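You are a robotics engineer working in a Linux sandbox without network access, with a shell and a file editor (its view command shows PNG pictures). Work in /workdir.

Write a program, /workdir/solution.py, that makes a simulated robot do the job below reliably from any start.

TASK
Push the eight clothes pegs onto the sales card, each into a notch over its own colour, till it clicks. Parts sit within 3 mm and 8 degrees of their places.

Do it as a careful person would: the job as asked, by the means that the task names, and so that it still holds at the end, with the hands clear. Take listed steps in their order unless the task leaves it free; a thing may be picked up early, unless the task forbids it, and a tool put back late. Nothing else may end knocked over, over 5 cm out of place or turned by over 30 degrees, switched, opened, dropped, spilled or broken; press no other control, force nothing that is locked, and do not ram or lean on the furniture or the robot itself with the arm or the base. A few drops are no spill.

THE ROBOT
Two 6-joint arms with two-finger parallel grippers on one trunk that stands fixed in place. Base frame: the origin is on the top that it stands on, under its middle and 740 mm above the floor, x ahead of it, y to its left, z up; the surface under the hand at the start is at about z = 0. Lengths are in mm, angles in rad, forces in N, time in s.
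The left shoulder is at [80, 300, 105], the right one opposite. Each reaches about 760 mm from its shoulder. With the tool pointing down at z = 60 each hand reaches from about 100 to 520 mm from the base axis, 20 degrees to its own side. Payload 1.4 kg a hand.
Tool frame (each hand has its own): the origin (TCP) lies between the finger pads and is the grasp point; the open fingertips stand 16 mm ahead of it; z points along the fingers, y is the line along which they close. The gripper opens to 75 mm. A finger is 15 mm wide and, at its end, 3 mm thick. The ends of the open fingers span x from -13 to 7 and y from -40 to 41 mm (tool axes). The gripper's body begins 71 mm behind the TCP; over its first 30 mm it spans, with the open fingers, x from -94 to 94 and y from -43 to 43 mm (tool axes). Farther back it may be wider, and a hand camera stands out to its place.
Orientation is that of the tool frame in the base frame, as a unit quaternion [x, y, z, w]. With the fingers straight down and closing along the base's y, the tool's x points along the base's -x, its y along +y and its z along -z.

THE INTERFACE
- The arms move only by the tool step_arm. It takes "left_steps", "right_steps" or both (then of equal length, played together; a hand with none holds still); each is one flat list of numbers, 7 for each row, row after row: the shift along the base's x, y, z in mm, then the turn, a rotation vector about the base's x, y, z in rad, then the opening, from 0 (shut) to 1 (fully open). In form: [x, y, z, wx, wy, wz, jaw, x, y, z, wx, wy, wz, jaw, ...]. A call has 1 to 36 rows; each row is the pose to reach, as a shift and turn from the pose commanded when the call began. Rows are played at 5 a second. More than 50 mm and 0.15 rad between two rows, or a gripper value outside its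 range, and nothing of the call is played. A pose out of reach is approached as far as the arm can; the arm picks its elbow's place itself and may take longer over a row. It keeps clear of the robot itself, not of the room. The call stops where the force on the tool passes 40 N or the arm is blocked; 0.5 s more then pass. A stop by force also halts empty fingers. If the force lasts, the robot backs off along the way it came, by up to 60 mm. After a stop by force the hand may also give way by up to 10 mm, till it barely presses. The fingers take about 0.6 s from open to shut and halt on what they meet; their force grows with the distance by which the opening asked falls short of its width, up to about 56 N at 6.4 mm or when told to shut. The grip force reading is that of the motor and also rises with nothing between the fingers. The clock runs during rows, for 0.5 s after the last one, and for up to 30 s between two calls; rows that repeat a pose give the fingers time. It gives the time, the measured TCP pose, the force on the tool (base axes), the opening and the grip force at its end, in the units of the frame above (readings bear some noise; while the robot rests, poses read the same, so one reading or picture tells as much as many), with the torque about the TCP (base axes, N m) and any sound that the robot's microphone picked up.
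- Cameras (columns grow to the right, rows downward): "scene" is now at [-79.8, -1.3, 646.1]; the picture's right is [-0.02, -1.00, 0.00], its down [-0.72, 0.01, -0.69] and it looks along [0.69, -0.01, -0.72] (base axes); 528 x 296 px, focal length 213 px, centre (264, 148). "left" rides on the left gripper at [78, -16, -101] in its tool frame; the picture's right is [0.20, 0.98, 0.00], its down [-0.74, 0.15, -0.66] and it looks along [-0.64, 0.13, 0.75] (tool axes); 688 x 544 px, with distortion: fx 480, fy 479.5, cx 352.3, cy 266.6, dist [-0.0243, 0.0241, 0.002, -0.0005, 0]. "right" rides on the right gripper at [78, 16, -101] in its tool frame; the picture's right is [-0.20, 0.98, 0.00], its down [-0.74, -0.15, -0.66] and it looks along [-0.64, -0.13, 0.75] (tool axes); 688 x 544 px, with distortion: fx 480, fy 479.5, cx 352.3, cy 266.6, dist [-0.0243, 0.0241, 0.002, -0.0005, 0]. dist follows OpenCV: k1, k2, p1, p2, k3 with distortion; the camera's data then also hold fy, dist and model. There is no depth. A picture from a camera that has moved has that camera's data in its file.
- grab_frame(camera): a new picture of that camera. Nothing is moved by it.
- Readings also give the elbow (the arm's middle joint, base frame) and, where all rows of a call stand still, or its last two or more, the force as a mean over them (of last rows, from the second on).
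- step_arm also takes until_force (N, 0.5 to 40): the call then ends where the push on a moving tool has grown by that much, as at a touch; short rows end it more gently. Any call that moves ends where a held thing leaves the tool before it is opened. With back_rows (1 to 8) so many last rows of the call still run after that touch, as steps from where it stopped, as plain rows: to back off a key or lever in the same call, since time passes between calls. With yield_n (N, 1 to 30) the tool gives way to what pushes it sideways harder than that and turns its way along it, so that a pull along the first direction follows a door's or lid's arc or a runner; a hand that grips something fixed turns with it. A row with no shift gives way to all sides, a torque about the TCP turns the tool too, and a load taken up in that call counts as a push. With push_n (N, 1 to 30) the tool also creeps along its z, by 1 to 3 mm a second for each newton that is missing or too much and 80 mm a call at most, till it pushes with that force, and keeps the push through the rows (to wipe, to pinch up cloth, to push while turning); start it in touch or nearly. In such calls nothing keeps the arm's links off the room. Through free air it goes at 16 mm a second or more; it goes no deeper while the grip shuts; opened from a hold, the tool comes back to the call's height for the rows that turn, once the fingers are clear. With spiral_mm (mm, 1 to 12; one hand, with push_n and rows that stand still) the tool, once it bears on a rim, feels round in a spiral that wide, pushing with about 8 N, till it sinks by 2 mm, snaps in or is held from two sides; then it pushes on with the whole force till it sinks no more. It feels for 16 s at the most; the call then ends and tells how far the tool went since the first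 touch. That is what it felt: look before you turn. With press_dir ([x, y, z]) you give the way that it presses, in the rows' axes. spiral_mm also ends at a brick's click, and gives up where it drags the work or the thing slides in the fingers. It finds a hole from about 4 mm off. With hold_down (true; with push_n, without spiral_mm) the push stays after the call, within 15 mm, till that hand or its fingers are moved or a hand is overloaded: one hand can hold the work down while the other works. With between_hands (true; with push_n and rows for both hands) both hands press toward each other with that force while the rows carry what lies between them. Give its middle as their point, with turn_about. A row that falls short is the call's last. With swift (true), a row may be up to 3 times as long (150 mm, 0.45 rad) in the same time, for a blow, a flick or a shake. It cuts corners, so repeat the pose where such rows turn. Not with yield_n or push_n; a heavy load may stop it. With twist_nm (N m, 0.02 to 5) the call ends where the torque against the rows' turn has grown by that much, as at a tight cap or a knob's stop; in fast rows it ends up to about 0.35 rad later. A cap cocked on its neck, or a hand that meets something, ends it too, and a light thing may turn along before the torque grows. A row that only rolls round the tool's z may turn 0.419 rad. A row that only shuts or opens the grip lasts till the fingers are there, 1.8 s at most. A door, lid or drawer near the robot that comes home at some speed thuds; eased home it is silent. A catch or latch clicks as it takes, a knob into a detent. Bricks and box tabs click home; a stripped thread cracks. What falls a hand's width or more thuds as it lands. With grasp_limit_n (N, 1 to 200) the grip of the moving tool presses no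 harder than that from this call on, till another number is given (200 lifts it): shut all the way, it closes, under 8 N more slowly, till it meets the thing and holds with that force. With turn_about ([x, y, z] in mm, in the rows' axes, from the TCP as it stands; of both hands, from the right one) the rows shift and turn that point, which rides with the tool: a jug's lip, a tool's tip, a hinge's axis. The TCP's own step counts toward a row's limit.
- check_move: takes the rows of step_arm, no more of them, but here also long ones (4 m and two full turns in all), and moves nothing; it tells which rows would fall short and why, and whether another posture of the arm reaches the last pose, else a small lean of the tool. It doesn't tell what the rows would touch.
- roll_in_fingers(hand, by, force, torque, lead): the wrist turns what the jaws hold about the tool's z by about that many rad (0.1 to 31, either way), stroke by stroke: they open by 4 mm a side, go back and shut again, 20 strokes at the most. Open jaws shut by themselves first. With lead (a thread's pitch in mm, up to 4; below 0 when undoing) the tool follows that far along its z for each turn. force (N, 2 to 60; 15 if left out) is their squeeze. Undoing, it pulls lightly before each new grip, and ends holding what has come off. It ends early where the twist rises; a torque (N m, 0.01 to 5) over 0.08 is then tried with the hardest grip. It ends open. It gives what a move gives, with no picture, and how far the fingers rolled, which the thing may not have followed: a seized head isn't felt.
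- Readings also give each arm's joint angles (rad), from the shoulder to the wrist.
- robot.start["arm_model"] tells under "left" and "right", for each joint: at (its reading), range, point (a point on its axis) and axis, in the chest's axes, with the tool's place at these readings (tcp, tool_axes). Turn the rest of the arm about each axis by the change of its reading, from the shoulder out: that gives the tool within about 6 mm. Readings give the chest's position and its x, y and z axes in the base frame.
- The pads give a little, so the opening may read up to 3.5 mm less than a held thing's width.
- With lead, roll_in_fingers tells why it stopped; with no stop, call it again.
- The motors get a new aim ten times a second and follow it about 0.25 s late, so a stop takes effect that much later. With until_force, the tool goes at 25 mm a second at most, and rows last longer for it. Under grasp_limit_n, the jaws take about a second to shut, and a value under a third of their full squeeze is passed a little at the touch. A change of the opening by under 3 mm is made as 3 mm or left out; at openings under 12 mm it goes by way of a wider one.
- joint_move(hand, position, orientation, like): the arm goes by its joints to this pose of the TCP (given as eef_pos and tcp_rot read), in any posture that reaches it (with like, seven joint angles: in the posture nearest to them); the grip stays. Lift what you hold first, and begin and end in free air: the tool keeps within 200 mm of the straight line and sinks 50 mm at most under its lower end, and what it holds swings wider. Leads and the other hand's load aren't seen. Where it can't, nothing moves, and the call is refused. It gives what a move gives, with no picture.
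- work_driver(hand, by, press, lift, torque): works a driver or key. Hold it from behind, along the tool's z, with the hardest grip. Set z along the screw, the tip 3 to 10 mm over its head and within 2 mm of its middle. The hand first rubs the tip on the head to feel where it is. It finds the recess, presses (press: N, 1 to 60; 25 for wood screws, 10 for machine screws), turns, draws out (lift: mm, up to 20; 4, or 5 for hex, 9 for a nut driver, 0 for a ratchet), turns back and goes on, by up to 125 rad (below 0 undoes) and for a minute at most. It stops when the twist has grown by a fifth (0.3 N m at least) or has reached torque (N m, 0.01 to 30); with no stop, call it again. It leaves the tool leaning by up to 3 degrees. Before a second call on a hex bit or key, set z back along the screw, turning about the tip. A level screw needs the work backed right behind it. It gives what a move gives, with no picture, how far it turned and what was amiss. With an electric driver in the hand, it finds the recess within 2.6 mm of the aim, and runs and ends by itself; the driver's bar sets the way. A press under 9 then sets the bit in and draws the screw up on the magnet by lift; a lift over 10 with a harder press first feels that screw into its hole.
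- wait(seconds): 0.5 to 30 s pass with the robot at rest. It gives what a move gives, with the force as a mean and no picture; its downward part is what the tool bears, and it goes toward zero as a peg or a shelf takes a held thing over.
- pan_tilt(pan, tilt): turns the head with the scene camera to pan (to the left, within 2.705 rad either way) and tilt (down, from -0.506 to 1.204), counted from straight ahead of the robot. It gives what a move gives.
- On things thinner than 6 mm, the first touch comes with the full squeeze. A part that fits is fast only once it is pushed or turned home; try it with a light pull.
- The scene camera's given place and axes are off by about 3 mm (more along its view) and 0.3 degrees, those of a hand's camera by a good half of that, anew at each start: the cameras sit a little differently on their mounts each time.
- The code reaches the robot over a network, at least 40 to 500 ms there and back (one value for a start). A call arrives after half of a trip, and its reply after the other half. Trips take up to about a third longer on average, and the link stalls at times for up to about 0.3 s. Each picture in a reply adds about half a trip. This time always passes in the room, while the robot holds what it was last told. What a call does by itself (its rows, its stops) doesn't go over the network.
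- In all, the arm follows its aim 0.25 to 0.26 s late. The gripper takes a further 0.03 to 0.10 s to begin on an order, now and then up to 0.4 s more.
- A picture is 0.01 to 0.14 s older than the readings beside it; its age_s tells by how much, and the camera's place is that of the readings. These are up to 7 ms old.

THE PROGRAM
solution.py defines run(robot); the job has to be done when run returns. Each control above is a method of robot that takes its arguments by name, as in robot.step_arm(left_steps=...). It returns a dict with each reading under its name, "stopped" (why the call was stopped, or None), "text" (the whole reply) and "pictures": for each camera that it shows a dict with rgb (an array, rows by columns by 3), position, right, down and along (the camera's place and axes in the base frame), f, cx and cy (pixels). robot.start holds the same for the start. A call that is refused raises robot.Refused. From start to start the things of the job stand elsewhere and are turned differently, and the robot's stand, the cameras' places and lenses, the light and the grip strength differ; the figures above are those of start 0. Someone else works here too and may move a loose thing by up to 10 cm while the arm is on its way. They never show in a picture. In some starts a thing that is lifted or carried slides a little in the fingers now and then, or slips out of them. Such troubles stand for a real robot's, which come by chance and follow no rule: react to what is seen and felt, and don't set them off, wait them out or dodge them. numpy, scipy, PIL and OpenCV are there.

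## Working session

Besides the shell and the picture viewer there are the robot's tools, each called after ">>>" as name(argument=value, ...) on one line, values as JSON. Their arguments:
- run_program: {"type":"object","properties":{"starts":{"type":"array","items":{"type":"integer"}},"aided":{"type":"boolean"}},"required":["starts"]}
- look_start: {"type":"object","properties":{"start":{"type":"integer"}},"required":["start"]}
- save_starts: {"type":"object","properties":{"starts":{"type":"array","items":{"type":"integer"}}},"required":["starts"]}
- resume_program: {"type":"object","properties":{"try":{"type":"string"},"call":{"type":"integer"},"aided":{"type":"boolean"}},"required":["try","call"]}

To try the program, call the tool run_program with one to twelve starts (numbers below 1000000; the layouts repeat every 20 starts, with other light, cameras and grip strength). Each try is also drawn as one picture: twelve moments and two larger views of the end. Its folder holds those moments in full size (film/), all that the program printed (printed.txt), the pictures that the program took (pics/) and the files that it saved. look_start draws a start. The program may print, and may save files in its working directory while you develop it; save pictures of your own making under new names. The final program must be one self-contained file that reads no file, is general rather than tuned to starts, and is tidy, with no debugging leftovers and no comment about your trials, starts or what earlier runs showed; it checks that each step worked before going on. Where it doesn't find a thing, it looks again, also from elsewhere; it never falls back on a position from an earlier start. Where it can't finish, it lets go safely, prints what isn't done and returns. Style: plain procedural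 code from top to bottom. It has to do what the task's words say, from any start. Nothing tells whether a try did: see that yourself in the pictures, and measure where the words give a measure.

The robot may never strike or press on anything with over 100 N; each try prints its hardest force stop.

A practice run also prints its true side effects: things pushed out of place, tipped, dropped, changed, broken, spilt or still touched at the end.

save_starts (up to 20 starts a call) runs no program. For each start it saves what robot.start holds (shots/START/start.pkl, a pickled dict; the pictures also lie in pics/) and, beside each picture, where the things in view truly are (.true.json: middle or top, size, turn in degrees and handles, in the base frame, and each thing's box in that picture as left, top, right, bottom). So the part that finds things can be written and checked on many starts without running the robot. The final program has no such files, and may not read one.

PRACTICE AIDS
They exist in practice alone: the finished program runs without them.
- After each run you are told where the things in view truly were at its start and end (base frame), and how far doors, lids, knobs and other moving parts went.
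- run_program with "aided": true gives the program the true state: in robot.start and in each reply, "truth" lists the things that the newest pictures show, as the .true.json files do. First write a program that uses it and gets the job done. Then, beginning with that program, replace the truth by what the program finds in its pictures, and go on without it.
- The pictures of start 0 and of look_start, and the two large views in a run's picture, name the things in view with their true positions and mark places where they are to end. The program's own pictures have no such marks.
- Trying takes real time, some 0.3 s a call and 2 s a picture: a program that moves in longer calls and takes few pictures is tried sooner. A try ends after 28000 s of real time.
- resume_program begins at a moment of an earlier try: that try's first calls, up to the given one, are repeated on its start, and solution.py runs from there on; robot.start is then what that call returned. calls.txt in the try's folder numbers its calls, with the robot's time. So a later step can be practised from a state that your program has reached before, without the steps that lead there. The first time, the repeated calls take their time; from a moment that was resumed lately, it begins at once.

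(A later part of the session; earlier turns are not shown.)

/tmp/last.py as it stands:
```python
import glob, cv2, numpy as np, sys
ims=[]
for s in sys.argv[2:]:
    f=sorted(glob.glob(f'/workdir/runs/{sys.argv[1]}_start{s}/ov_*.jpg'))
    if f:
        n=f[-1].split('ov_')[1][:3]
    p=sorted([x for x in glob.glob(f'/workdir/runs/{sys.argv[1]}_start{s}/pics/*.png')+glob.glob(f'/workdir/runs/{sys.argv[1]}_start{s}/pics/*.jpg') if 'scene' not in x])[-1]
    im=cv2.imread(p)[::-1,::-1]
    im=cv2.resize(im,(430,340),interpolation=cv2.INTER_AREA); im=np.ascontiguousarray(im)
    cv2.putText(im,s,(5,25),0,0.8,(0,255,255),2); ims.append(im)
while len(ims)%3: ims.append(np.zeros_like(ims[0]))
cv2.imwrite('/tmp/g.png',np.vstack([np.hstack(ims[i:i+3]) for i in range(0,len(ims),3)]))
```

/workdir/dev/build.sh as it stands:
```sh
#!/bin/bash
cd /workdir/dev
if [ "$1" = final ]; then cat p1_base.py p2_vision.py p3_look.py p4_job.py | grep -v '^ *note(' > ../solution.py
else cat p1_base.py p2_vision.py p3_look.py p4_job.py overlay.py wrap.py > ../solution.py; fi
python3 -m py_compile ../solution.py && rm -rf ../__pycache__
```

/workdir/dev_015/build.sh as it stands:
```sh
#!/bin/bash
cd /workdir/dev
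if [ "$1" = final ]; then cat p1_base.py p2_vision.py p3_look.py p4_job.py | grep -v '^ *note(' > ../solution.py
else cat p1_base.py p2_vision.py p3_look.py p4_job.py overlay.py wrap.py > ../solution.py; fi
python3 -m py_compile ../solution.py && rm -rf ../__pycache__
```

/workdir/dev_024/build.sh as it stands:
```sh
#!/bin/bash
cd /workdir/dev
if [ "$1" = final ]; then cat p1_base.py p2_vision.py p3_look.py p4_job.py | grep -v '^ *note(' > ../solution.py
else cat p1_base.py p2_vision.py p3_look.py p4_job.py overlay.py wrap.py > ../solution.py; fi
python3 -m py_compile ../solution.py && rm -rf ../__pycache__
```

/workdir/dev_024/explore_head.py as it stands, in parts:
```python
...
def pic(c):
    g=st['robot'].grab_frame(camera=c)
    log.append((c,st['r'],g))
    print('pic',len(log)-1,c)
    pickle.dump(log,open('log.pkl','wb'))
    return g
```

>>> run_program(starts=[1100,1201,1302,1403,1504,1605,1706,1807,1908,2009,2110,2211])

```text
start 1100: the program ran to its end; ended at 510 s after 310 calls; force stops 1, the hardest at 40 N; side effects: none; picture: runs/028_start1100/film.png
truly, at the start (base frame, mm): clothes peg middle [240.0, 234.0, 42.0], turned -90.0 degrees; clothes peg middle [240.0, -192.0, 42.0], turned -90.0 degrees; clothes peg middle [240.0, 318.0, 42.0], turned -90.0 degrees; clothes peg middle [240.0, -318.0, 42.0], turned -90.0 degrees; clothes peg middle [240.0, 276.0, 42.0], turned -90.0 degrees; clothes peg middle [240.0, 192.0, 42.0], turned -90.0 degrees; clothes peg middle [240.0, -276.0, 42.0], turned -90.0 degrees; clothes peg middle [240.0, -234.0, 42.0], turned -90.0 degrees; leaflet middle [538.0, -126.0, 133.0], turned -82.0 degrees; sales card carton middle [630.0, -520.0, 70.0], turned -93.0 degrees;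 sales card middle [260.0, 0.0, 55.0], turned -90.0 degrees
truly, at the end (base frame, mm): clothes peg middle [259.0, 95.0, 97.0], turned -90.0 degrees; clothes peg middle [259.0, -68.0, 97.0], turned -90.0 degrees; clothes peg middle [259.0, 41.0, 97.0], turned -90.0 degrees; clothes peg middle [259.0, 13.0, 97.0], turned -90.0 degrees; clothes peg middle [259.0, -13.0, 97.0], turned -90.0 degrees; clothes peg middle [259.0, -40.0, 97.0], turned -91.0 degrees; clothes peg middle [259.0, 67.0, 97.0], turned -90.0 degrees; clothes peg middle [259.0, -95.0, 97.0], turned -90.0 degrees; sales card carton middle [630.0, -520.0, 70.0], turned -93.0 degrees
All eight pegs have clicked home.

start 1201: the program ran to its end; ended at 474 s after 303 calls; force stops 0; side effects: none; picture: runs/028_start1201/film.png
truly, at the start (base frame, mm): clothes peg middle [290.0, 234.0, 42.0], turned -90.0 degrees; clothes peg middle [290.0, -192.0, 42.0], turned -90.0 degrees; clothes peg middle [290.0, 318.0, 42.0], turned -90.0 degrees; clothes peg middle [290.0, -318.0, 42.0], turned -90.0 degrees; clothes peg middle [290.0, 276.0, 42.0], turned -90.0 degrees; clothes peg middle [290.0, 192.0, 42.0], turned -90.0 degrees; clothes peg middle [290.0, -276.0, 42.0], turned -90.0 degrees; clothes peg middle [290.0, -234.0, 42.0], turned -90.0 degrees; leaflet middle [508.0, 26.0, 133.0], turned -100.0 degrees; sales card middle [310.0, 0.0, 55.0], turned -90.0 degrees; sales card carton middle [680.0, -520.0, 70.0], turned -93.0 degrees
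truly, at the end (base frame, mm): clothes peg middle [310.0, 95.0, 97.0], turned -90.0 degrees; clothes peg middle [310.0, -69.0, 97.0], turned -90.0 degrees; clothes peg middle [310.0, 40.0, 98.0], turned -90.0 degrees; clothes peg middle [310.0, -14.0, 97.0], turned -88.0 degrees; clothes peg middle [310.0, 14.0, 97.0], turned -90.0 degrees; clothes peg middle [310.0, -40.0, 97.0], turned -90.0 degrees; clothes peg middle [310.0, 66.0, 97.0], turned -90.0 degrees; clothes peg middle [310.0, -96.0, 98.0], turned -90.0 degrees
All eight pegs have clicked home.

start 1302: the program ran to its end; ended at 495 s after 306 calls; force stops 1, the hardest at 40 N; side effects: none; picture: runs/028_start1302/film.png
truly, at the start (base frame, mm): clothes peg middle [190.0, 134.0, 42.0], turned -90.0 degrees; clothes peg middle [190.0, -292.0, 42.0], turned -90.0 degrees; clothes peg middle [190.0, 218.0, 42.0], turned -90.0 degrees; clothes peg middle [190.0, 176.0, 42.0], turned -90.0 degrees; clothes peg middle [190.0, 92.0, 42.0], turned -90.0 degrees; clothes peg middle [190.0, -376.0, 42.0], turned -90.0 degrees; clothes peg middle [190.0, -334.0, 42.0], turned -90.0 degrees; leaflet middle [403.0, -240.0, 133.0], turned -81.0 degrees; sales card middle [210.0, -100.0, 55.0], turned -90.0 degrees; sales card carton middle [580.0, -620.0, 70.0], turned -93.0 degrees
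truly, at the end (base frame, mm): clothes peg middle [211.0, -195.0, 97.0], turned -89.0 degrees; clothes peg middle [211.0, -168.0, 97.0], turned -90.0 degrees; clothes peg middle [211.0, -59.0, 97.0], turned -90.0 degrees; clothes peg middle [211.0, -86.0, 97.0], turned -89.0 degrees; clothes peg middle [211.0, -114.0, 98.0], turned -90.0 degrees; clothes peg middle [211.0, -141.0, 97.0], turned -90.0 degrees; clothes peg middle [211.0, -34.0, 97.0], turned -90.0 degrees; clothes peg middle [211.0, -5.0, 97.0], turned -90.0 degrees; leaflet middle [403.0, -240.0, 133.0], turned -81.0 degrees; sales card carton middle [580.0, -620.0, 70.0], turned -93.0 degrees; sales card middle [211.0, -100.0, 55.0], turned -90.0 degrees
All eight pegs have clicked home.

start 1403: the program ran to its end; ended at 532 s after 319 calls; force stops 0; side effects: none; picture: runs/028_start1403/film.png
truly, at the start (base frame, mm): clothes peg middle [290.0, 184.0, 42.0], turned -90.0 degrees; clothes peg middle [290.0, -242.0, 42.0], turned -90.0 degrees; clothes peg middle [290.0, 268.0, 42.0], turned -90.0 degrees; clothes peg middle [290.0, -368.0, 42.0], turned -90.0 degrees; clothes peg middle [290.0, 226.0, 42.0], turned -90.0 degrees; clothes peg middle [290.0, 142.0, 42.0], turned -90.0 degrees; clothes peg middle [290.0, -326.0, 42.0], turned -90.0 degrees; clothes peg middle [290.0, -284.0, 42.0], turned -90.0 degrees; leaflet middle [605.0, -189.0, 133.0], turned -80.0 degrees; sales card middle [310.0, -50.0, 55.0], turned -90.0 degrees; sales card carton middle [680.0, -570.0, 70.0], turned -93.0 degrees
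truly, at the end (base frame, mm): clothes peg middle [308.0, 45.0, 97.0], turned -90.0 degrees; clothes peg middle [308.0, 17.0, 97.0], turned -89.0 degrees; clothes peg middle [307.0, -91.0, 97.0], turned -90.0 degrees; clothes peg middle [308.0, -64.0, 97.0], turned -89.0 degrees; clothes peg middle [308.0, -36.0, 97.0], turned -90.0 degrees; clothes peg middle [308.0, -9.0, 97.0], turned -90.0 degrees; clothes peg middle [308.0, -118.0, 97.0], turned -90.0 degrees; clothes peg middle [308.0, -144.0, 97.0], turned -90.0 degrees
All eight pegs have clicked home.

start 1504: the program ran to its end; ended at 405 s after 277 calls; force stops 0; side effects: none; picture: runs/028_start1504/film.png
truly, at the start (base frame, mm): clothes peg middle [290.0, 184.0, 42.0], turned -90.0 degrees; clothes peg middle [290.0, -242.0, 42.0], turned -90.0 degrees; clothes peg middle [290.0, 268.0, 42.0], turned -90.0 degrees; clothes peg middle [290.0, -368.0, 42.0], turned -90.0 degrees; clothes peg middle [290.0, 226.0, 42.0], turned -90.0 degrees; clothes peg middle [290.0, 142.0, 42.0], turned -90.0 degrees; clothes peg middle [290.0, -326.0, 42.0], turned -90.0 degrees; clothes peg middle [290.0, -284.0, 42.0], turned -90.0 degrees; leaflet middle [567.0, -160.0, 133.0], turned -97.0 degrees; sales card middle [310.0, -50.0, 55.0], turned -90.0 degrees; sales card carton middle [680.0, -570.0, 70.0], turned -93.0 degrees
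truly, at the end (base frame, mm): clothes peg middle [310.0, 44.0, 97.0], turned -90.0 degrees; clothes peg middle [310.0, -118.0, 97.0], turned -89.0 degrees; clothes peg middle [310.0, -91.0, 98.0], turned -90.0 degrees; clothes peg middle [310.0, -64.0, 97.0], turned -90.0 degrees; clothes peg middle [310.0, -37.0, 97.0], turned -90.0 degrees; clothes peg middle [310.0, -10.0, 97.0], turned -90.0 degrees; clothes peg middle [310.0, 17.0, 97.0], turned -90.0 degrees; clothes peg middle [310.0, -145.0, 97.0], turned -90.0 degrees
All eight pegs have clicked home.

start 1605: the program ran to its end; ended at 554 s after 317 calls; force stops 0; side effects: none; picture: runs/028_start1605/film.png
truly, at the start (base frame, mm): clothes peg middle [290.0, 234.0, 42.0], turned -90.0 degrees; clothes peg middle [290.0, -192.0, 42.0], turned -90.0 degrees; clothes peg middle [290.0, 318.0, 42.0], turned -90.0 degrees; clothes peg middle [290.0, -318.0, 42.0], turned -90.0 degrees; clothes peg middle [290.0, 276.0, 42.0], turned -90.0 degrees; clothes peg middle [290.0, 192.0, 42.0], turned -90.0 degrees; clothes peg middle [290.0, -276.0, 42.0], turned -90.0 degrees; clothes peg middle [290.0, -234.0, 42.0], turned -90.0 degrees; sales card middle [310.0, 0.0, 55.0], turned -90.0 degrees; leaflet middle [606.0, -20.0, 133.0], turned -105.0 degrees; sales card carton middle [680.0, -520.0, 70.0], turned -93.0 degrees
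truly, at the end (base frame, mm): clothes peg middle [312.0, 96.0, 97.0], turned -90.0 degrees; clothes peg middle [312.0, -68.0, 97.0], turned -89.0 degrees; clothes peg middle [312.0, 42.0, 97.0], turned -91.0 degrees; clothes peg middle [313.0, -13.0, 97.0], turned -91.0 degrees; clothes peg middle [312.0, 15.0, 97.0], turned -91.0 degrees; clothes peg middle [312.0, -39.0, 97.0], turned -91.0 degrees; clothes peg middle [312.0, 69.0, 97.0], turned -90.0 degrees; clothes peg middle [312.0, -95.0, 97.0], turned -90.0 degrees
All eight pegs have clicked home.

start 1706: the program ran to its end; ended at 439 s after 296 calls; force stops 0; side effects: none; picture: runs/028_start1706/film.png
truly, at the start (base frame, mm): clothes peg middle [240.0, 184.0, 42.0], turned -90.0 degrees; clothes peg middle [240.0, -242.0, 42.0], turned -90.0 degrees; clothes peg middle [240.0, 268.0, 42.0], turned -90.0 degrees; clothes peg middle [240.0, -368.0, 42.0], turned -90.0 degrees; clothes peg middle [240.0, 226.0, 42.0], turned -90.0 degrees; clothes peg middle [240.0, 142.0, 42.0], turned -90.0 degrees; clothes peg middle [240.0, -326.0, 42.0], turned -90.0 degrees; clothes peg middle [240.0, -284.0, 42.0], turned -90.0 degrees; leaflet middle [499.0, 39.0, 133.0], turned -104.0 degrees; sales card middle [260.0, -50.0, 55.0], turned -90.0 degrees; sales card carton middle [630.0, -570.0, 70.0], turned -93.0 degrees
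truly, at the end (base frame, mm): clothes peg middle [260.0, 45.0, 97.0], turned -90.0 degrees; clothes peg middle [260.0, 18.0, 97.0], turned -90.0 degrees; clothes peg middle [260.0, -90.0, 97.0], turned -89.0 degrees; clothes peg middle [260.0, -64.0, 97.0], turned -89.0 degrees; clothes peg middle [260.0, -36.0, 97.0], turned -90.0 degrees; clothes peg middle [260.0, -9.0, 97.0], turned -90.0 degrees; clothes peg middle [260.0, -117.0, 97.0], turned -90.0 degrees; clothes peg middle [260.0, -144.0, 97.0], turned -90.0 degrees; sales card carton middle [630.0, -570.0, 70.0], turned -93.0 degrees
All eight pegs have clicked home.

start 1807: the program ran to its end; ended at 486 s after 310 calls; force stops 0; side effects: none; picture: runs/028_start1807/film.png
truly, at the start (base frame, mm): clothes peg middle [240.0, 234.0, 42.0], turned -90.0 degrees; clothes peg middle [240.0, -192.0, 42.0], turned -90.0 degrees; clothes peg middle [240.0, 318.0, 42.0], turned -90.0 degrees; clothes peg middle [240.0, -318.0, 42.0], turned -90.0 degrees; clothes peg middle [240.0, 276.0, 42.0], turned -90.0 degrees; clothes peg middle [240.0, 192.0, 42.0], turned -90.0 degrees; clothes peg middle [240.0, -276.0, 42.0], turned -90.0 degrees; clothes peg middle [240.0, -234.0, 42.0], turned -90.0 degrees; leaflet middle [436.0, 58.0, 133.0], turned -99.0 degrees; sales card middle [260.0, 0.0, 55.0], turned -90.0 degrees; sales card carton middle [630.0, -520.0, 70.0], turned -93.0 degrees
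truly, at the end (base frame, mm): clothes peg middle [258.0, 95.0, 98.0], turned -90.0 degrees; clothes peg middle [258.0, -69.0, 97.0], turned -90.0 degrees; clothes peg middle [258.0, 41.0, 97.0], turned -90.0 degrees; clothes peg middle [258.0, -14.0, 97.0], turned -90.0 degrees; clothes peg middle [258.0, 14.0, 97.0], turned -90.0 degrees; clothes peg middle [258.0, -41.0, 98.0], turned -90.0 degrees; clothes peg middle [258.0, 66.0, 97.0], turned -90.0 degrees; clothes peg middle [258.0, -95.0, 98.0], turned -90.0 degrees; sales card carton middle [630.0, -520.0, 70.0], turned -93.0 degrees
All eight pegs have clicked home.

start 1908: the program ran to its end; ended at 538 s after 309 calls; force stops 0; side effects: none; picture: runs/028_start1908/film.png
truly, at the start (base frame, mm): clothes peg middle [290.0, 134.0, 42.0], turned -90.0 degrees; clothes peg middle [290.0, -292.0, 42.0], turned -90.0 degrees; clothes peg middle [290.0, 218.0, 42.0], turned -90.0 degrees; clothes peg middle [290.0, 176.0, 42.0], turned -90.0 degrees; clothes peg middle [290.0, 92.0, 42.0], turned -90.0 degrees; clothes peg middle [290.0, -376.0, 42.0], turned -90.0 degrees; clothes peg middle [290.0, -334.0, 42.0], turned -90.0 degrees; sales card middle [310.0, -100.0, 55.0], turned -90.0 degrees; leaflet middle [518.0, -88.0, 133.0], turned -86.0 degrees; sales card carton middle [680.0, -620.0, 70.0], turned -93.0 degrees
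truly, at the end (base frame, mm): clothes peg middle [311.0, -5.0, 97.0], turned -90.0 degrees; clothes peg middle [311.0, -168.0, 97.0], turned -90.0 degrees; clothes peg middle [311.0, -59.0, 97.0], turned -90.0 degrees; clothes peg middle [311.0, -114.0, 97.0], turned -89.0 degrees; clothes peg middle [311.0, -87.0, 98.0], turned -90.0 degrees; clothes peg middle [311.0, -141.0, 97.0], turned -90.0 degrees; clothes peg middle [311.0, -32.0, 97.0], turned -90.0 degrees; clothes peg middle [311.0, -194.0, 98.0], turned -90.0 degrees
All eight pegs have clicked home.

start 2009: the program ran to its end; ended at 450 s after 298 calls; force stops 0; side effects: none; picture: runs/028_start2009/film.png
truly, at the start (base frame, mm): clothes peg middle [190.0, 134.0, 42.0], turned -90.0 degrees; clothes peg middle [190.0, -292.0, 42.0], turned -90.0 degrees; clothes peg middle [190.0, 218.0, 42.0], turned -90.0 degrees; clothes peg middle [190.0, -418.0, 42.0], turned -90.0 degrees; clothes peg middle [190.0, 176.0, 42.0], turned -90.0 degrees; clothes peg middle [190.0, 92.0, 42.0], turned -90.0 degrees; clothes peg middle [190.0, -376.0, 42.0], turned -90.0 degrees; clothes peg middle [190.0, -334.0, 42.0], turned -90.0 degrees; leaflet middle [492.0, 7.0, 133.0], turned -78.0 degrees; sales card carton middle [580.0, -620.0, 70.0], turned -93.0 degrees; sales card middle [210.0, -100.0, 55.0], turned -90.0 degrees
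truly, at the end (base frame, mm): clothes peg middle [210.0, -195.0, 97.0], turned -90.0 degrees; clothes peg middle [210.0, -33.0, 97.0], turned -90.0 degrees; clothes peg middle [210.0, -59.0, 97.0], turned -90.0 degrees; clothes peg middle [210.0, -115.0, 97.0], turned -89.0 degrees; clothes peg middle [210.0, -86.0, 97.0], turned -90.0 degrees; clothes peg middle [210.0, -141.0, 97.0], turned -90.0 degrees; clothes peg middle [210.0, -169.0, 97.0], turned -90.0 degrees; clothes peg middle [210.0, -6.0, 97.0], turned -90.0 degrees; sales card carton middle [580.0, -620.0, 70.0], turned -93.0 degrees
All eight pegs have clicked home.

start 2110: the program ran to its end; ended at 575 s after 315 calls; force stops 0; side effects: none; picture: runs/028_start2110/film.png
truly, at the start (base frame, mm): clothes peg middle [290.0, 84.0, 42.0], turned -90.0 degrees; clothes peg middle [290.0, -342.0, 42.0], turned -90.0 degrees; clothes peg middle [290.0, 168.0, 42.0], turned -90.0 degrees; clothes peg middle [290.0, 126.0, 42.0], turned -90.0 degrees; clothes peg middle [290.0, 42.0, 42.0], turned -90.0 degrees; clothes peg middle [290.0, -384.0, 42.0], turned -90.0 degrees; sales card middle [310.0, -150.0, 55.0], turned -90.0 degrees; leaflet middle [588.0, -141.0, 133.0], turned -82.0 degrees
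truly, at the end (base frame, mm): clothes peg middle [308.0, -55.0, 97.0], turned -90.0 degrees; clothes peg middle [308.0, -218.0, 98.0], turned -90.0 degrees; clothes peg middle [308.0, -110.0, 97.0], turned -90.0 degrees; clothes peg middle [308.0, -164.0, 97.0], turned -90.0 degrees; clothes peg middle [308.0, -137.0, 97.0], turned -91.0 degrees; clothes peg middle [308.0, -191.0, 97.0], turned -90.0 degrees; clothes peg middle [308.0, -83.0, 97.0], turned -90.0 degrees; clothes peg middle [308.0, -245.0, 97.0], turned -90.0 degrees; sales card middle [309.0, -150.0, 55.0], turned -90.0 degrees
All eight pegs have clicked home.

start 2211: the program ran to its end; ended at 405 s after 292 calls; force stops 0; side effects: none; picture: runs/028_start2211/film.png
truly, at the start (base frame, mm): clothes peg middle [290.0, 234.0, 42.0], turned -90.0 degrees; clothes peg middle [290.0, -192.0, 42.0], turned -90.0 degrees; clothes peg middle [290.0, 318.0, 42.0], turned -90.0 degrees; clothes peg middle [290.0, -318.0, 42.0], turned -90.0 degrees; clothes peg middle [290.0, 276.0, 42.0], turned -90.0 degrees; clothes peg middle [290.0, 192.0, 42.0], turned -90.0 degrees; clothes peg middle [290.0, -276.0, 42.0], turned -90.0 degrees; clothes peg middle [290.0, -234.0, 42.0], turned -90.0 degrees; leaflet middle [531.0, -36.0, 133.0], turned -80.0 degrees; sales card middle [310.0, 0.0, 55.0], turned -90.0 degrees; sales card carton middle [680.0, -520.0, 70.0], turned -93.0 degrees
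truly, at the end (base frame, mm): clothes peg middle [310.0, 95.0, 97.0], turned -90.0 degrees; clothes peg middle [310.0, -68.0, 97.0], turned -90.0 degrees; clothes peg middle [310.0, 41.0, 97.0], turned -90.0 degrees; clothes peg middle [310.0, -13.0, 97.0], turned -90.0 degrees; clothes peg middle [310.0, 14.0, 97.0], turned -90.0 degrees; clothes peg middle [310.0, -40.0, 97.0], turned -90.0 degrees; clothes peg middle [310.0, 68.0, 97.0], turned -90.0 degrees; clothes peg middle [310.0, -94.0, 97.0], turned -90.0 degrees
All eight pegs have clicked home.
```

```bash
cd /workdir; cp solution.py /workdir/dev/final_028.py.txt; python3 /tmp/last.py 028 1100 1201 1302 1403 1504 1605 1706 1807 1908 2009 2110 2211; python3 -c "
import cv2; im=cv2.imread('/tmp/g.png'); cv2.imwrite('/tmp/g.png',cv2.resize(im,None,fx=0.75,fy=0.75,interpolation=cv2.INTER_AREA))"; for d in runs/028*; do echo -n "$(grep -c pan_tilt $d/calls.txt) "; done
```

```text
1 1 1 1 1 1 1 2 1 2 1 1 
```

View /tmp/g.png

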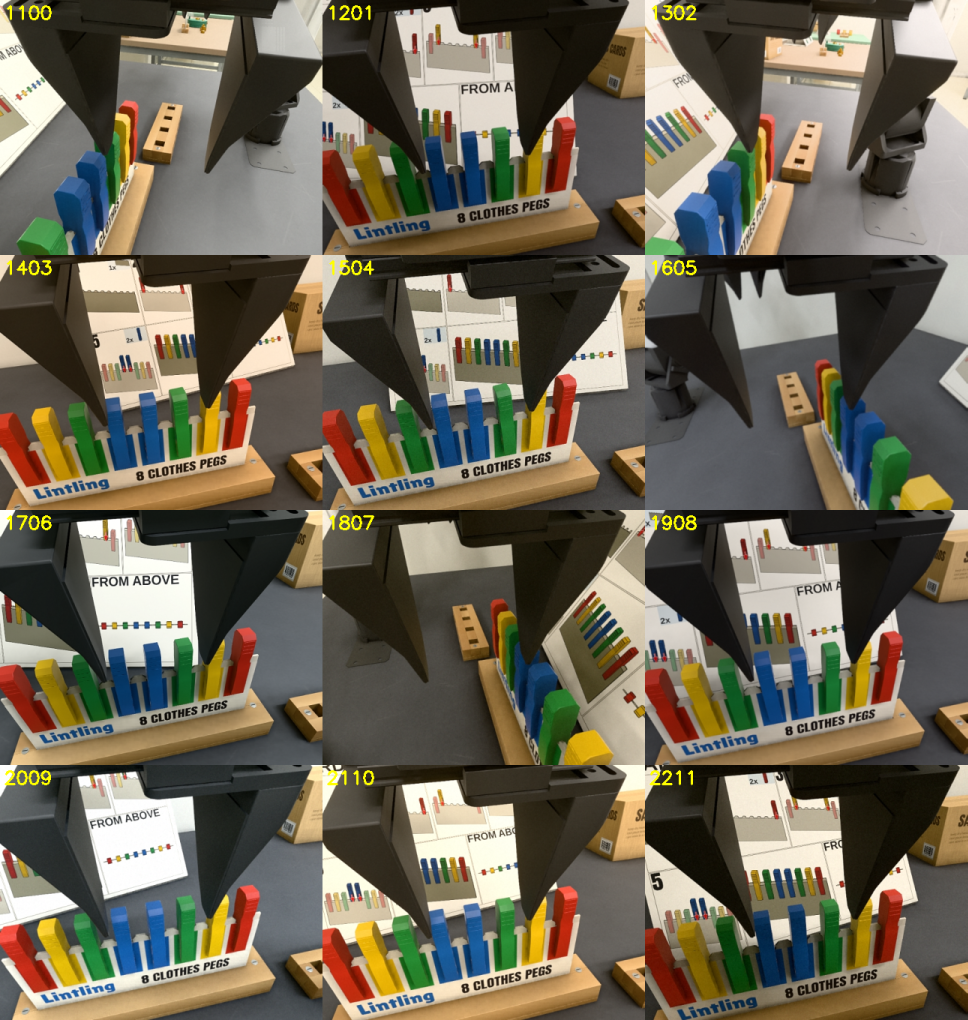

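>>> run_program(starts=[30012,41013,52014,63015,74016,85017,96018,107019,218002,329009,440010,551016])

```text
start 30012: the program ran to its end; ended at 413 s after 297 calls; force stops 0; side effects: none; picture: runs/029_start30012/film.png
truly, at the start (base frame, mm): clothes peg middle [290.0, 184.0, 42.0], turned -90.0 degrees; clothes peg middle [290.0, -242.0, 42.0], turned -90.0 degrees; clothes peg middle [290.0, 268.0, 42.0], turned -90.0 degrees; clothes peg middle [290.0, -368.0, 42.0], turned -90.0 degrees; clothes peg middle [290.0, 226.0, 42.0], turned -90.0 degrees; clothes peg middle [290.0, 142.0, 42.0], turned -90.0 degrees; clothes peg middle [290.0, -326.0, 42.0], turned -90.0 degrees; clothes peg middle [290.0, -284.0, 42.0], turned -90.0 degrees; sales card middle [310.0, -50.0, 55.0], turned -90.0 degrees; leaflet middle [604.0, -47.0, 133.0], turned -94.0 degrees; sales card carton middle [680.0, -570.0, 70.0], turned -93.0 degrees
truly, at the end (base frame, mm): clothes peg middle [308.0, 43.0, 97.0], turned -90.0 degrees; clothes peg middle [308.0, 16.0, 97.0], turned -90.0 degrees; clothes peg middle [308.0, -92.0, 97.0], turned -90.0 degrees; clothes peg middle [307.0, -64.0, 98.0], turned -90.0 degrees; clothes peg middle [308.0, -37.0, 97.0], turned -90.0 degrees; clothes peg middle [308.0, -11.0, 97.0], turned -90.0 degrees; clothes peg middle [308.0, -119.0, 97.0], turned -90.0 degrees; clothes peg middle [308.0, -146.0, 97.0], turned -90.0 degrees
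All eight pegs have clicked home.

start 41013: the program ran to its end; ended at 417 s after 282 calls; force stops 0; side effects: none; picture: runs/029_start41013/film.png
truly, at the start (base frame, mm): clothes peg middle [290.0, 184.0, 42.0], turned -90.0 degrees; clothes peg middle [290.0, -242.0, 42.0], turned -90.0 degrees; clothes peg middle [290.0, 268.0, 42.0], turned -90.0 degrees; clothes peg middle [290.0, -368.0, 42.0], turned -90.0 degrees; clothes peg middle [290.0, 226.0, 42.0], turned -90.0 degrees; clothes peg middle [290.0, 142.0, 42.0], turned -90.0 degrees; clothes peg middle [290.0, -326.0, 42.0], turned -90.0 degrees; clothes peg middle [290.0, -284.0, 42.0], turned -90.0 degrees; sales card middle [310.0, -50.0, 55.0], turned -90.0 degrees; leaflet middle [540.0, 43.0, 133.0], turned -101.0 degrees; sales card carton middle [680.0, -570.0, 70.0], turned -93.0 degrees
truly, at the end (base frame, mm): clothes peg middle [310.0, 45.0, 97.0], turned -90.0 degrees; clothes peg middle [310.0, 17.0, 97.0], turned -90.0 degrees; clothes peg middle [310.0, -91.0, 97.0], turned -90.0 degrees; clothes peg middle [309.0, -62.0, 97.0], turned -90.0 degrees; clothes peg middle [310.0, -35.0, 97.0], turned -91.0 degrees; clothes peg middle [310.0, -9.0, 97.0], turned -91.0 degrees; clothes peg middle [310.0, -117.0, 97.0], turned -90.0 degrees; clothes peg middle [310.0, -144.0, 97.0], turned -90.0 degrees
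All eight pegs have clicked home.

start 52014: the program ran to its end; ended at 450 s after 308 calls; force stops 0; side effects: none; picture: runs/029_start52014/film.png
truly, at the start (base frame, mm): clothes peg middle [240.0, 134.0, 42.0], turned -90.0 degrees; clothes peg middle [240.0, -292.0, 42.0], turned -90.0 degrees; clothes peg middle [240.0, 218.0, 42.0], turned -90.0 degrees; clothes peg middle [240.0, 176.0, 42.0], turned -90.0 degrees; clothes peg middle [240.0, 92.0, 42.0], turned -90.0 degrees; clothes peg middle [240.0, -376.0, 42.0], turned -90.0 degrees; clothes peg middle [240.0, -334.0, 42.0], turned -90.0 degrees; leaflet middle [515.0, -131.0, 133.0], turned -93.0 degrees; sales card middle [260.0, -100.0, 55.0], turned -90.0 degrees; sales card carton middle [630.0, -620.0, 70.0], turned -93.0 degrees
truly, at the end (base frame, mm): clothes peg middle [261.0, -5.0, 97.0], turned -90.0 degrees; clothes peg middle [261.0, -32.0, 97.0], turned -91.0 degrees; clothes peg middle [261.0, -59.0, 97.0], turned -91.0 degrees; clothes peg middle [261.0, -113.0, 98.0], turned -90.0 degrees; clothes peg middle [261.0, -86.0, 97.0], turned -91.0 degrees; clothes peg middle [261.0, -141.0, 97.0], turned -90.0 degrees; clothes peg middle [261.0, -167.0, 97.0], turned -90.0 degrees; clothes peg middle [261.0, -194.0, 97.0], turned -92.0 degrees; sales card carton middle [630.0, -620.0, 70.0], turned -93.0 degrees
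All eight pegs have clicked home.

start 63015: the program ran to its end; ended at 466 s after 314 calls; force stops 1, the hardest at 46 N; side effects: none; picture: runs/029_start63015/film.png
truly, at the start (base frame, mm): clothes peg middle [290.0, 134.0, 42.0], turned -90.0 degrees; clothes peg middle [290.0, -292.0, 42.0], turned -90.0 degrees; clothes peg middle [290.0, 218.0, 42.0], turned -90.0 degrees; clothes peg middle [290.0, 176.0, 42.0], turned -90.0 degrees; clothes peg middle [290.0, 92.0, 42.0], turned -90.0 degrees; clothes peg middle [290.0, -376.0, 42.0], turned -90.0 degrees; clothes peg middle [290.0, -334.0, 42.0], turned -90.0 degrees; leaflet middle [567.0, -169.0, 133.0], turned -109.0 degrees; sales card middle [310.0, -100.0, 55.0], turned -90.0 degrees; sales card carton middle [680.0, -620.0, 70.0], turned -93.0 degrees
truly, at the end (base frame, mm): clothes peg middle [312.0, -5.0, 97.0], turned -90.0 degrees; clothes peg middle [312.0, -168.0, 97.0], turned -90.0 degrees; clothes peg middle [312.0, -59.0, 97.0], turned -90.0 degrees; clothes peg middle [312.0, -114.0, 97.0], turned -90.0 degrees; clothes peg middle [312.0, -87.0, 97.0], turned -90.0 degrees; clothes peg middle [312.0, -141.0, 97.0], turned -89.0 degrees; clothes peg middle [312.0, -33.0, 97.0], turned -90.0 degrees; clothes peg middle [312.0, -196.0, 97.0], turned -90.0 degrees
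All eight pegs have clicked home.

start 74016: the program ran to its end; ended at 459 s after 313 calls; force stops 0; side effects: none; picture: runs/029_start74016/film.png
truly, at the start (base frame, mm): clothes peg middle [240.0, 284.0, 42.0], turned -90.0 degrees; clothes peg middle [240.0, -142.0, 42.0], turned -90.0 degrees; clothes peg middle [240.0, 368.0, 42.0], turned -90.0 degrees; clothes peg middle [240.0, -268.0, 42.0], turned -90.0 degrees; clothes peg middle [240.0, 326.0, 42.0], turned -90.0 degrees; clothes peg middle [240.0, 242.0, 42.0], turned -90.0 degrees; clothes peg middle [240.0, -226.0, 42.0], turned -90.0 degrees; clothes peg middle [240.0, -184.0, 42.0], turned -90.0 degrees; leaflet middle [514.0, 58.0, 133.0], turned -91.0 degrees; sales card middle [260.0, 50.0, 55.0], turned -90.0 degrees; sales card carton middle [630.0, -470.0, 70.0], turned -93.0 degrees
truly, at the end (base frame, mm): clothes peg middle [262.0, 144.0, 97.0], turned -90.0 degrees; clothes peg middle [262.0, -18.0, 97.0], turned -91.0 degrees; clothes peg middle [262.0, 90.0, 97.0], turned -90.0 degrees; clothes peg middle [262.0, 36.0, 97.0], turned -90.0 degrees; clothes peg middle [262.0, 63.0, 98.0], turned -90.0 degrees; clothes peg middle [262.0, 9.0, 98.0], turned -90.0 degrees; clothes peg middle [262.0, 118.0, 97.0], turned -91.0 degrees; clothes peg middle [262.0, -45.0, 97.0], turned -91.0 degrees; sales card carton middle [630.0, -470.0, 70.0], turned -93.0 degrees
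All eight pegs have clicked home.

start 85017: the program ran to its end; ended at 517 s after 310 calls; force stops 0; side effects: none; picture: runs/029_start85017/film.png
truly, at the start (base frame, mm): clothes peg middle [290.0, 134.0, 42.0], turned -90.0 degrees; clothes peg middle [290.0, -292.0, 42.0], turned -90.0 degrees; clothes peg middle [290.0, 218.0, 42.0], turned -90.0 degrees; clothes peg middle [290.0, 176.0, 42.0], turned -90.0 degrees; clothes peg middle [290.0, 92.0, 42.0], turned -90.0 degrees; clothes peg middle [290.0, -376.0, 42.0], turned -90.0 degrees; clothes peg middle [290.0, -334.0, 42.0], turned -90.0 degrees; leaflet middle [542.0, -151.0, 133.0], turned -95.0 degrees; sales card middle [310.0, -100.0, 55.0], turned -90.0 degrees; sales card carton middle [680.0, -620.0, 70.0], turned -93.0 degrees
truly, at the end (base frame, mm): clothes peg middle [308.0, -5.0, 97.0], turned -90.0 degrees; clothes peg middle [308.0, -32.0, 97.0], turned -90.0 degrees; clothes peg middle [308.0, -59.0, 97.0], turned -90.0 degrees; clothes peg middle [308.0, -113.0, 98.0], turned -91.0 degrees; clothes peg middle [308.0, -86.0, 97.0], turned -89.0 degrees; clothes peg middle [308.0, -140.0, 97.0], turned -90.0 degrees; clothes peg middle [308.0, -168.0, 97.0], turned -90.0 degrees; clothes peg middle [308.0, -194.0, 97.0], turned -90.0 degrees
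All eight pegs have clicked home.

start 96018: the program ran to its end; ended at 559 s after 292 calls; force stops 0; side effects: none; picture: runs/029_start96018/film.png
truly, at the start (base frame, mm): clothes peg middle [240.0, 134.0, 42.0], turned -90.0 degrees; clothes peg middle [240.0, -292.0, 42.0], turned -90.0 degrees; clothes peg middle [240.0, 218.0, 42.0], turned -90.0 degrees; clothes peg middle [240.0, 176.0, 42.0], turned -90.0 degrees; clothes peg middle [240.0, 92.0, 42.0], turned -90.0 degrees; clothes peg middle [240.0, -334.0, 42.0], turned -90.0 degrees; sales card middle [260.0, -100.0, 55.0], turned -90.0 degrees; leaflet middle [498.0, -44.0, 133.0], turned -80.0 degrees; sales card carton middle [630.0, -620.0, 70.0], turned -93.0 degrees
truly, at the end (base frame, mm): clothes peg middle [258.0, -5.0, 97.0], turned -91.0 degrees; clothes peg middle [258.0, -32.0, 97.0], turned -91.0 degrees; clothes peg middle [258.0, -59.0, 97.0], turned -91.0 degrees; clothes peg middle [258.0, -114.0, 97.0], turned -89.0 degrees; clothes peg middle [258.0, -86.0, 97.0], turned -89.0 degrees; clothes peg middle [258.0, -141.0, 97.0], turned -90.0 degrees; clothes peg middle [258.0, -168.0, 97.0], turned -89.0 degrees; clothes peg middle [258.0, -194.0, 97.0], turned -90.0 degrees; sales card carton middle [630.0, -620.0, 70.0], turned -93.0 degrees
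All eight pegs have clicked home.

start 107019: the program ran to its end; ended at 469 s after 340 calls; force stops 0; side effects: none; picture: runs/029_start107019/film.png
truly, at the start (base frame, mm): clothes peg middle [290.0, 184.0, 42.0], turned -90.0 degrees; clothes peg middle [290.0, -242.0, 42.0], turned -90.0 degrees; clothes peg middle [290.0, 268.0, 42.0], turned -90.0 degrees; clothes peg middle [290.0, -368.0, 42.0], turned -90.0 degrees; clothes peg middle [290.0, 226.0, 42.0], turned -90.0 degrees; clothes peg middle [290.0, 142.0, 42.0], turned -90.0 degrees; clothes peg middle [290.0, -326.0, 42.0], turned -90.0 degrees; clothes peg middle [290.0, -284.0, 42.0], turned -90.0 degrees; sales card middle [310.0, -50.0, 55.0], turned -90.0 degrees; leaflet middle [618.0, -54.0, 133.0], turned -104.0 degrees; sales card carton middle [680.0, -570.0, 70.0], turned -93.0 degrees
truly, at the end (base frame, mm): clothes peg middle [308.0, 45.0, 97.0], turned -90.0 degrees; clothes peg middle [308.0, 17.0, 97.0], turned -89.0 degrees; clothes peg middle [308.0, -90.0, 97.0], turned -90.0 degrees; clothes peg middle [308.0, -64.0, 97.0], turned -90.0 degrees; clothes peg middle [308.0, -36.0, 97.0], turned -91.0 degrees; clothes peg middle [308.0, -9.0, 97.0], turned -90.0 degrees; clothes peg middle [308.0, -118.0, 97.0], turned -90.0 degrees; clothes peg middle [308.0, -145.0, 97.0], turned -89.0 degrees
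All eight pegs have clicked home.

start 218002: the program ran to its end; ended at 460 s after 302 calls; force stops 0; side effects: none; picture: runs/029_start218002/film.png
truly, at the start (base frame, mm): clothes peg middle [190.0, 134.0, 42.0], turned -90.0 degrees; clothes peg middle [190.0, -292.0, 42.0], turned -90.0 degrees; clothes peg middle [190.0, 218.0, 42.0], turned -90.0 degrees; clothes peg middle [190.0, 176.0, 42.0], turned -90.0 degrees; clothes peg middle [190.0, 92.0, 42.0], turned -90.0 degrees; clothes peg middle [190.0, -376.0, 42.0], turned -90.0 degrees; clothes peg middle [190.0, -334.0, 42.0], turned -90.0 degrees; leaflet middle [403.0, -240.0, 133.0], turned -81.0 degrees; sales card middle [210.0, -100.0, 55.0], turned -90.0 degrees; sales card carton middle [580.0, -620.0, 70.0], turned -93.0 degrees
truly, at the end (base frame, mm): clothes peg middle [210.0, -195.0, 98.0], turned -90.0 degrees; clothes peg middle [210.0, -168.0, 97.0], turned -90.0 degrees; clothes peg middle [210.0, -59.0, 97.0], turned -90.0 degrees; clothes peg middle [210.0, -114.0, 97.0], turned -89.0 degrees; clothes peg middle [210.0, -86.0, 97.0], turned -90.0 degrees; clothes peg middle [210.0, -141.0, 97.0], turned -90.0 degrees; clothes peg middle [210.0, -33.0, 97.0], turned -89.0 degrees; clothes peg middle [210.0, -5.0, 97.0], turned -90.0 degrees; leaflet middle [403.0, -240.0, 133.0], turned -81.0 degrees; sales card carton middle [580.0, -620.0, 70.0], turned -93.0 degrees; sales card middle [210.0, -100.0, 55.0], turned -90.0 degrees
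All eight pegs have clicked home.

start 329009: the program ran to its end; ended at 875 s after 607 calls; force stops 0; side effects: none; picture: runs/029_start329009/film.png
truly, at the start (base frame, mm): clothes peg middle [190.0, 134.0, 42.0], turned -90.0 degrees; clothes peg middle [190.0, -292.0, 42.0], turned -90.0 degrees; clothes peg middle [190.0, 218.0, 42.0], turned -90.0 degrees; clothes peg middle [190.0, 176.0, 42.0], turned -90.0 degrees; clothes peg middle [190.0, 92.0, 42.0], turned -90.0 degrees; clothes peg middle [190.0, -376.0, 42.0], turned -90.0 degrees; clothes peg middle [190.0, -334.0, 42.0], turned -90.0 degrees; leaflet middle [492.0, 7.0, 133.0], turned -78.0 degrees; sales card carton middle [580.0, -620.0, 70.0], turned -93.0 degrees; sales card middle [210.0, -100.0, 55.0], turned -90.0 degrees
truly, at the end (base frame, mm): clothes peg middle [212.0, -194.0, 97.0], turned -90.0 degrees; clothes peg middle [212.0, -31.0, 97.0], turned -91.0 degrees; clothes peg middle [212.0, -58.0, 97.0], turned -91.0 degrees; clothes peg middle [177.0, -413.0, 58.0], turned -98.0 degrees; clothes peg middle [190.0, 176.0, 42.0], turned -90.0 degrees; clothes peg middle [212.0, -141.0, 97.0], turned -90.0 degrees; clothes peg middle [212.0, -168.0, 97.0], turned -90.0 degrees; clothes peg middle [212.0, -5.0, 97.0], turned -90.0 degrees; sales card middle [211.0, -100.0, 55.0], turned -90.0 degrees; sales card carton middle [580.0, -620.0, 70.0], turned -93.0 degrees
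Notch 7: no yellow peg is in sight and within reach
Notch 4: the peg doesn't go onto the card
Can't go on: the hand didn't get to its place
Not done: notches [4, 5, 7], counted from the left.

start 440010: the program ran to its end; ended at 523 s after 320 calls; force stops 0; side effects: none; picture: runs/029_start440010/film.png
truly, at the start (base frame, mm): clothes peg middle [290.0, 84.0, 42.0], turned -90.0 degrees; clothes peg middle [290.0, -342.0, 42.0], turned -90.0 degrees; clothes peg middle [290.0, 168.0, 42.0], turned -90.0 degrees; clothes peg middle [290.0, 126.0, 42.0], turned -90.0 degrees; clothes peg middle [290.0, 42.0, 42.0], turned -90.0 degrees; clothes peg middle [290.0, -384.0, 42.0], turned -90.0 degrees; sales card middle [310.0, -150.0, 55.0], turned -90.0 degrees; leaflet middle [588.0, -141.0, 133.0], turned -82.0 degrees
truly, at the end (base frame, mm): clothes peg middle [310.0, -55.0, 97.0], turned -90.0 degrees; clothes peg middle [310.0, -82.0, 97.0], turned -90.0 degrees; clothes peg middle [310.0, -109.0, 97.0], turned -90.0 degrees; clothes peg middle [310.0, -137.0, 97.0], turned -91.0 degrees; clothes peg middle [310.0, -163.0, 97.0], turned -90.0 degrees; clothes peg middle [310.0, -191.0, 97.0], turned -90.0 degrees; clothes peg middle [310.0, -217.0, 97.0], turned -90.0 degrees; clothes peg middle [310.0, -245.0, 97.0], turned -90.0 degrees; sales card middle [310.0, -150.0, 55.0], turned -90.0 degrees
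All eight pegs have clicked home.

start 551016: the program ran to its end; ended at 456 s after 305 calls; force stops 1, the hardest at 42 N; side effects: none; picture: runs/029_start551016/film.png
truly, at the start (base frame, mm): clothes peg middle [240.0, 284.0, 42.0], turned -90.0 degrees; clothes peg middle [240.0, -142.0, 42.0], turned -90.0 degrees; clothes peg middle [240.0, 368.0, 42.0], turned -90.0 degrees; clothes peg middle [240.0, -268.0, 42.0], turned -90.0 degrees; clothes peg middle [240.0, 326.0, 42.0], turned -90.0 degrees; clothes peg middle [240.0, 242.0, 42.0], turned -90.0 degrees; clothes peg middle [240.0, -226.0, 42.0], turned -90.0 degrees; clothes peg middle [240.0, -184.0, 42.0], turned -90.0 degrees; leaflet middle [514.0, 58.0, 133.0], turned -91.0 degrees; sales card middle [260.0, 50.0, 55.0], turned -90.0 degrees; sales card carton middle [630.0, -470.0, 70.0], turned -93.0 degrees
truly, at the end (base frame, mm): clothes peg middle [262.0, 144.0, 97.0], turned -90.0 degrees; clothes peg middle [262.0, -17.0, 97.0], turned -90.0 degrees; clothes peg middle [262.0, 91.0, 97.0], turned -90.0 degrees; clothes peg middle [263.0, 37.0, 97.0], turned -90.0 degrees; clothes peg middle [262.0, 64.0, 97.0], turned -90.0 degrees; clothes peg middle [262.0, 10.0, 97.0], turned -90.0 degrees; clothes peg middle [262.0, 118.0, 97.0], turned -91.0 degrees; clothes peg middle [262.0, -44.0, 97.0], turned -90.0 degrees; sales card carton middle [630.0, -470.0, 70.0], turned -93.0 degrees
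All eight pegs have clicked home.
```

```bash
cd /workdir; dev/build.sh; awk '{print $1":"$4}' runs/029_start329009/calls.txt | grep -v step_arm | tr '\n' ' ' | sed 's/grab_frame/g/g; s/pan_tilt/PT/g'; echo; ls runs/029_start329009/pics/*.png | sed 's/.*\///; s/.png//; s/_left/l/; s/_right/r/; s/_scene/S/' | tr '\n' ' '
```

```text
5:PT 6:g 7:PT 8:g 9:PT 10:g 11:PT 12:g 13:PT 14:g 16:g 19:g 21:g 24:g 26:g 28:g 30:g 47:g 50:g 52:g 58:g 60:g 62:g 66:g 86:g 89:g 91:g 95:g 97:g 99:g 104:g 122:g 124:PT 125:g 126:PT 127:g 128:PT 129:g 130:PT 131:g 132:PT 133:g 135:g 138:g 140:g 144:g 146:g 148:g 150:g 169:g 182:g 195:g 212:g 215:g 218:g 220:g 223:g 225:g 227:g 229:g 246:g 250:g 253:g 258:g 260:g 262:g 264:g 286:g 289:g 291:g 296:g 298:g 300:g 303:g 329:g 355:g 359:g 384:g 413:g 418:g 423:g 456:g 459:g 460:g 487:g 489:g 515:g 541:g 570:g 573:g 599:g 
000l 000r 000S 008S 010S 012S 014S 016S 019r 023r 025r 029r 031r 034r 036r 057r 061r 063r 070r 073r 075r 080r 104r 108r 110r 115r 117r 119r 125r 146r 150S 152S 154S 156S 158S 160r 164r 166r 170r 173r 175r 177r 198r 212r 226r 245r 249l 252l 254l 257l 259l 262l 264l 282l 287r 290r 295r 297r 299r 301r 325r 328r 330r 335r 338r 340r 343r 370r 398r 402r 428r 458r 463r 469r 503r 506r 507r 535r 537r 564r 591r 621r 624r 651r 
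```

View /workdir/runs/029_start329009/film.png

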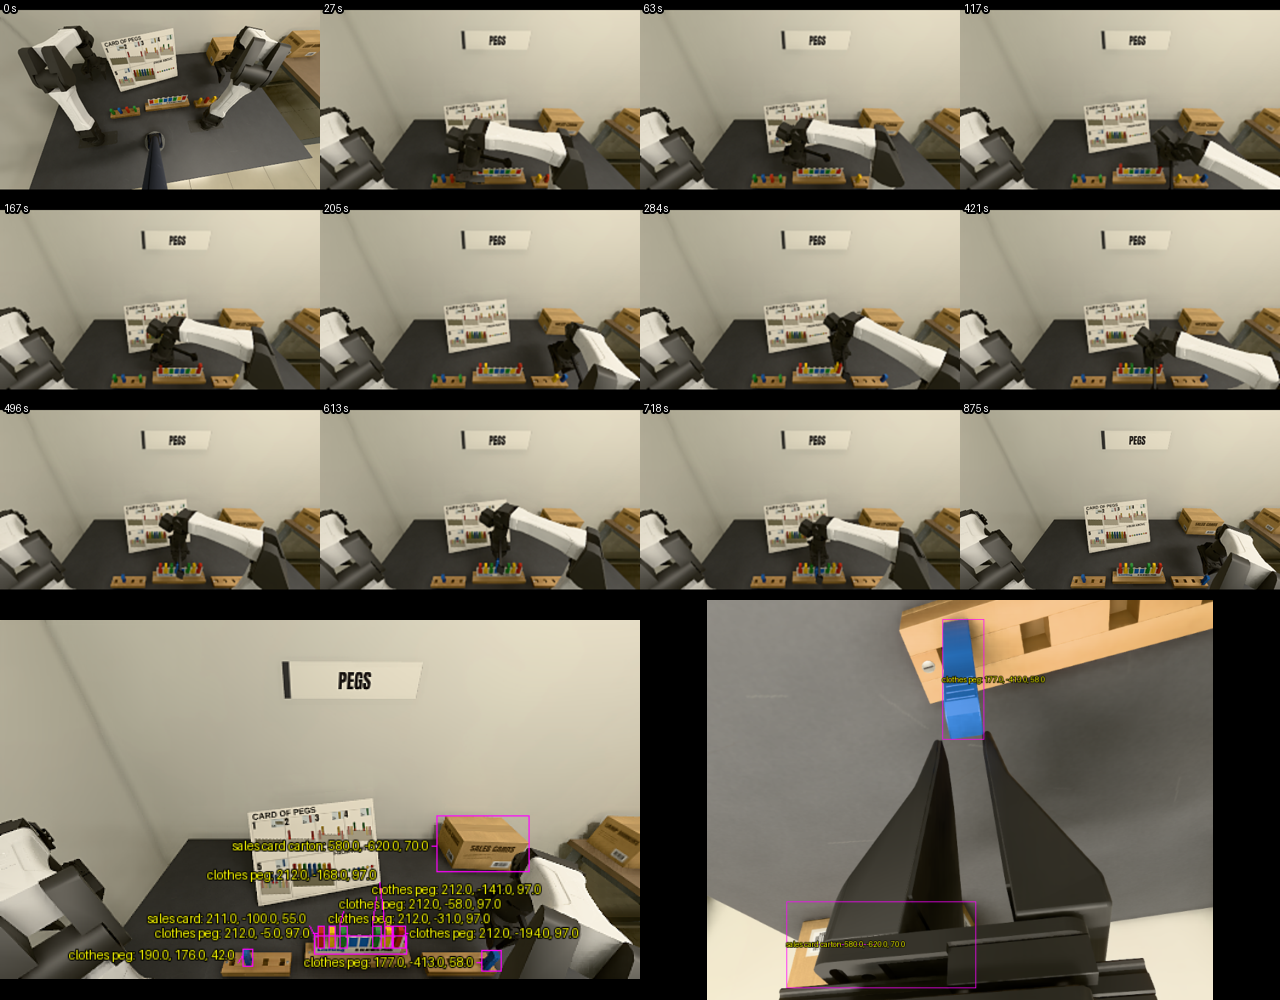

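>>> run_program(starts=[329009])

```text
start 329009: the program ran to its end; ended at 510 s after 335 calls; force stops 0; side effects: none; picture: runs/030_start329009/film.png
truly, at the start (base frame, mm): clothes peg middle [190.0, 134.0, 42.0], turned -90.0 degrees; clothes peg middle [190.0, -292.0, 42.0], turned -90.0 degrees; clothes peg middle [190.0, 218.0, 42.0], turned -90.0 degrees; clothes peg middle [190.0, 176.0, 42.0], turned -90.0 degrees; clothes peg middle [190.0, 92.0, 42.0], turned -90.0 degrees; clothes peg middle [190.0, -376.0, 42.0], turned -90.0 degrees; clothes peg middle [190.0, -334.0, 42.0], turned -90.0 degrees; leaflet middle [492.0, 7.0, 133.0], turned -78.0 degrees; sales card carton middle [580.0, -620.0, 70.0], turned -93.0 degrees; sales card middle [210.0, -100.0, 55.0], turned -90.0 degrees
truly, at the end (base frame, mm): clothes peg middle [209.0, -196.0, 97.0], turned -90.0 degrees; clothes peg middle [209.0, -33.0, 97.0], turned -91.0 degrees; clothes peg middle [209.0, -59.0, 97.0], turned -91.0 degrees; clothes peg middle [209.0, -87.0, 97.0], turned -90.0 degrees; clothes peg middle [209.0, -114.0, 97.0], turned -91.0 degrees; clothes peg middle [209.0, -142.0, 97.0], turned -89.0 degrees; clothes peg middle [209.0, -169.0, 97.0], turned -91.0 degrees; clothes peg middle [209.0, -6.0, 98.0], turned -90.0 degrees; sales card carton middle [580.0, -620.0, 70.0], turned -93.0 degrees
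Notch 7: no yellow peg is in sight and within reach
All eight pegs have clicked home.
```

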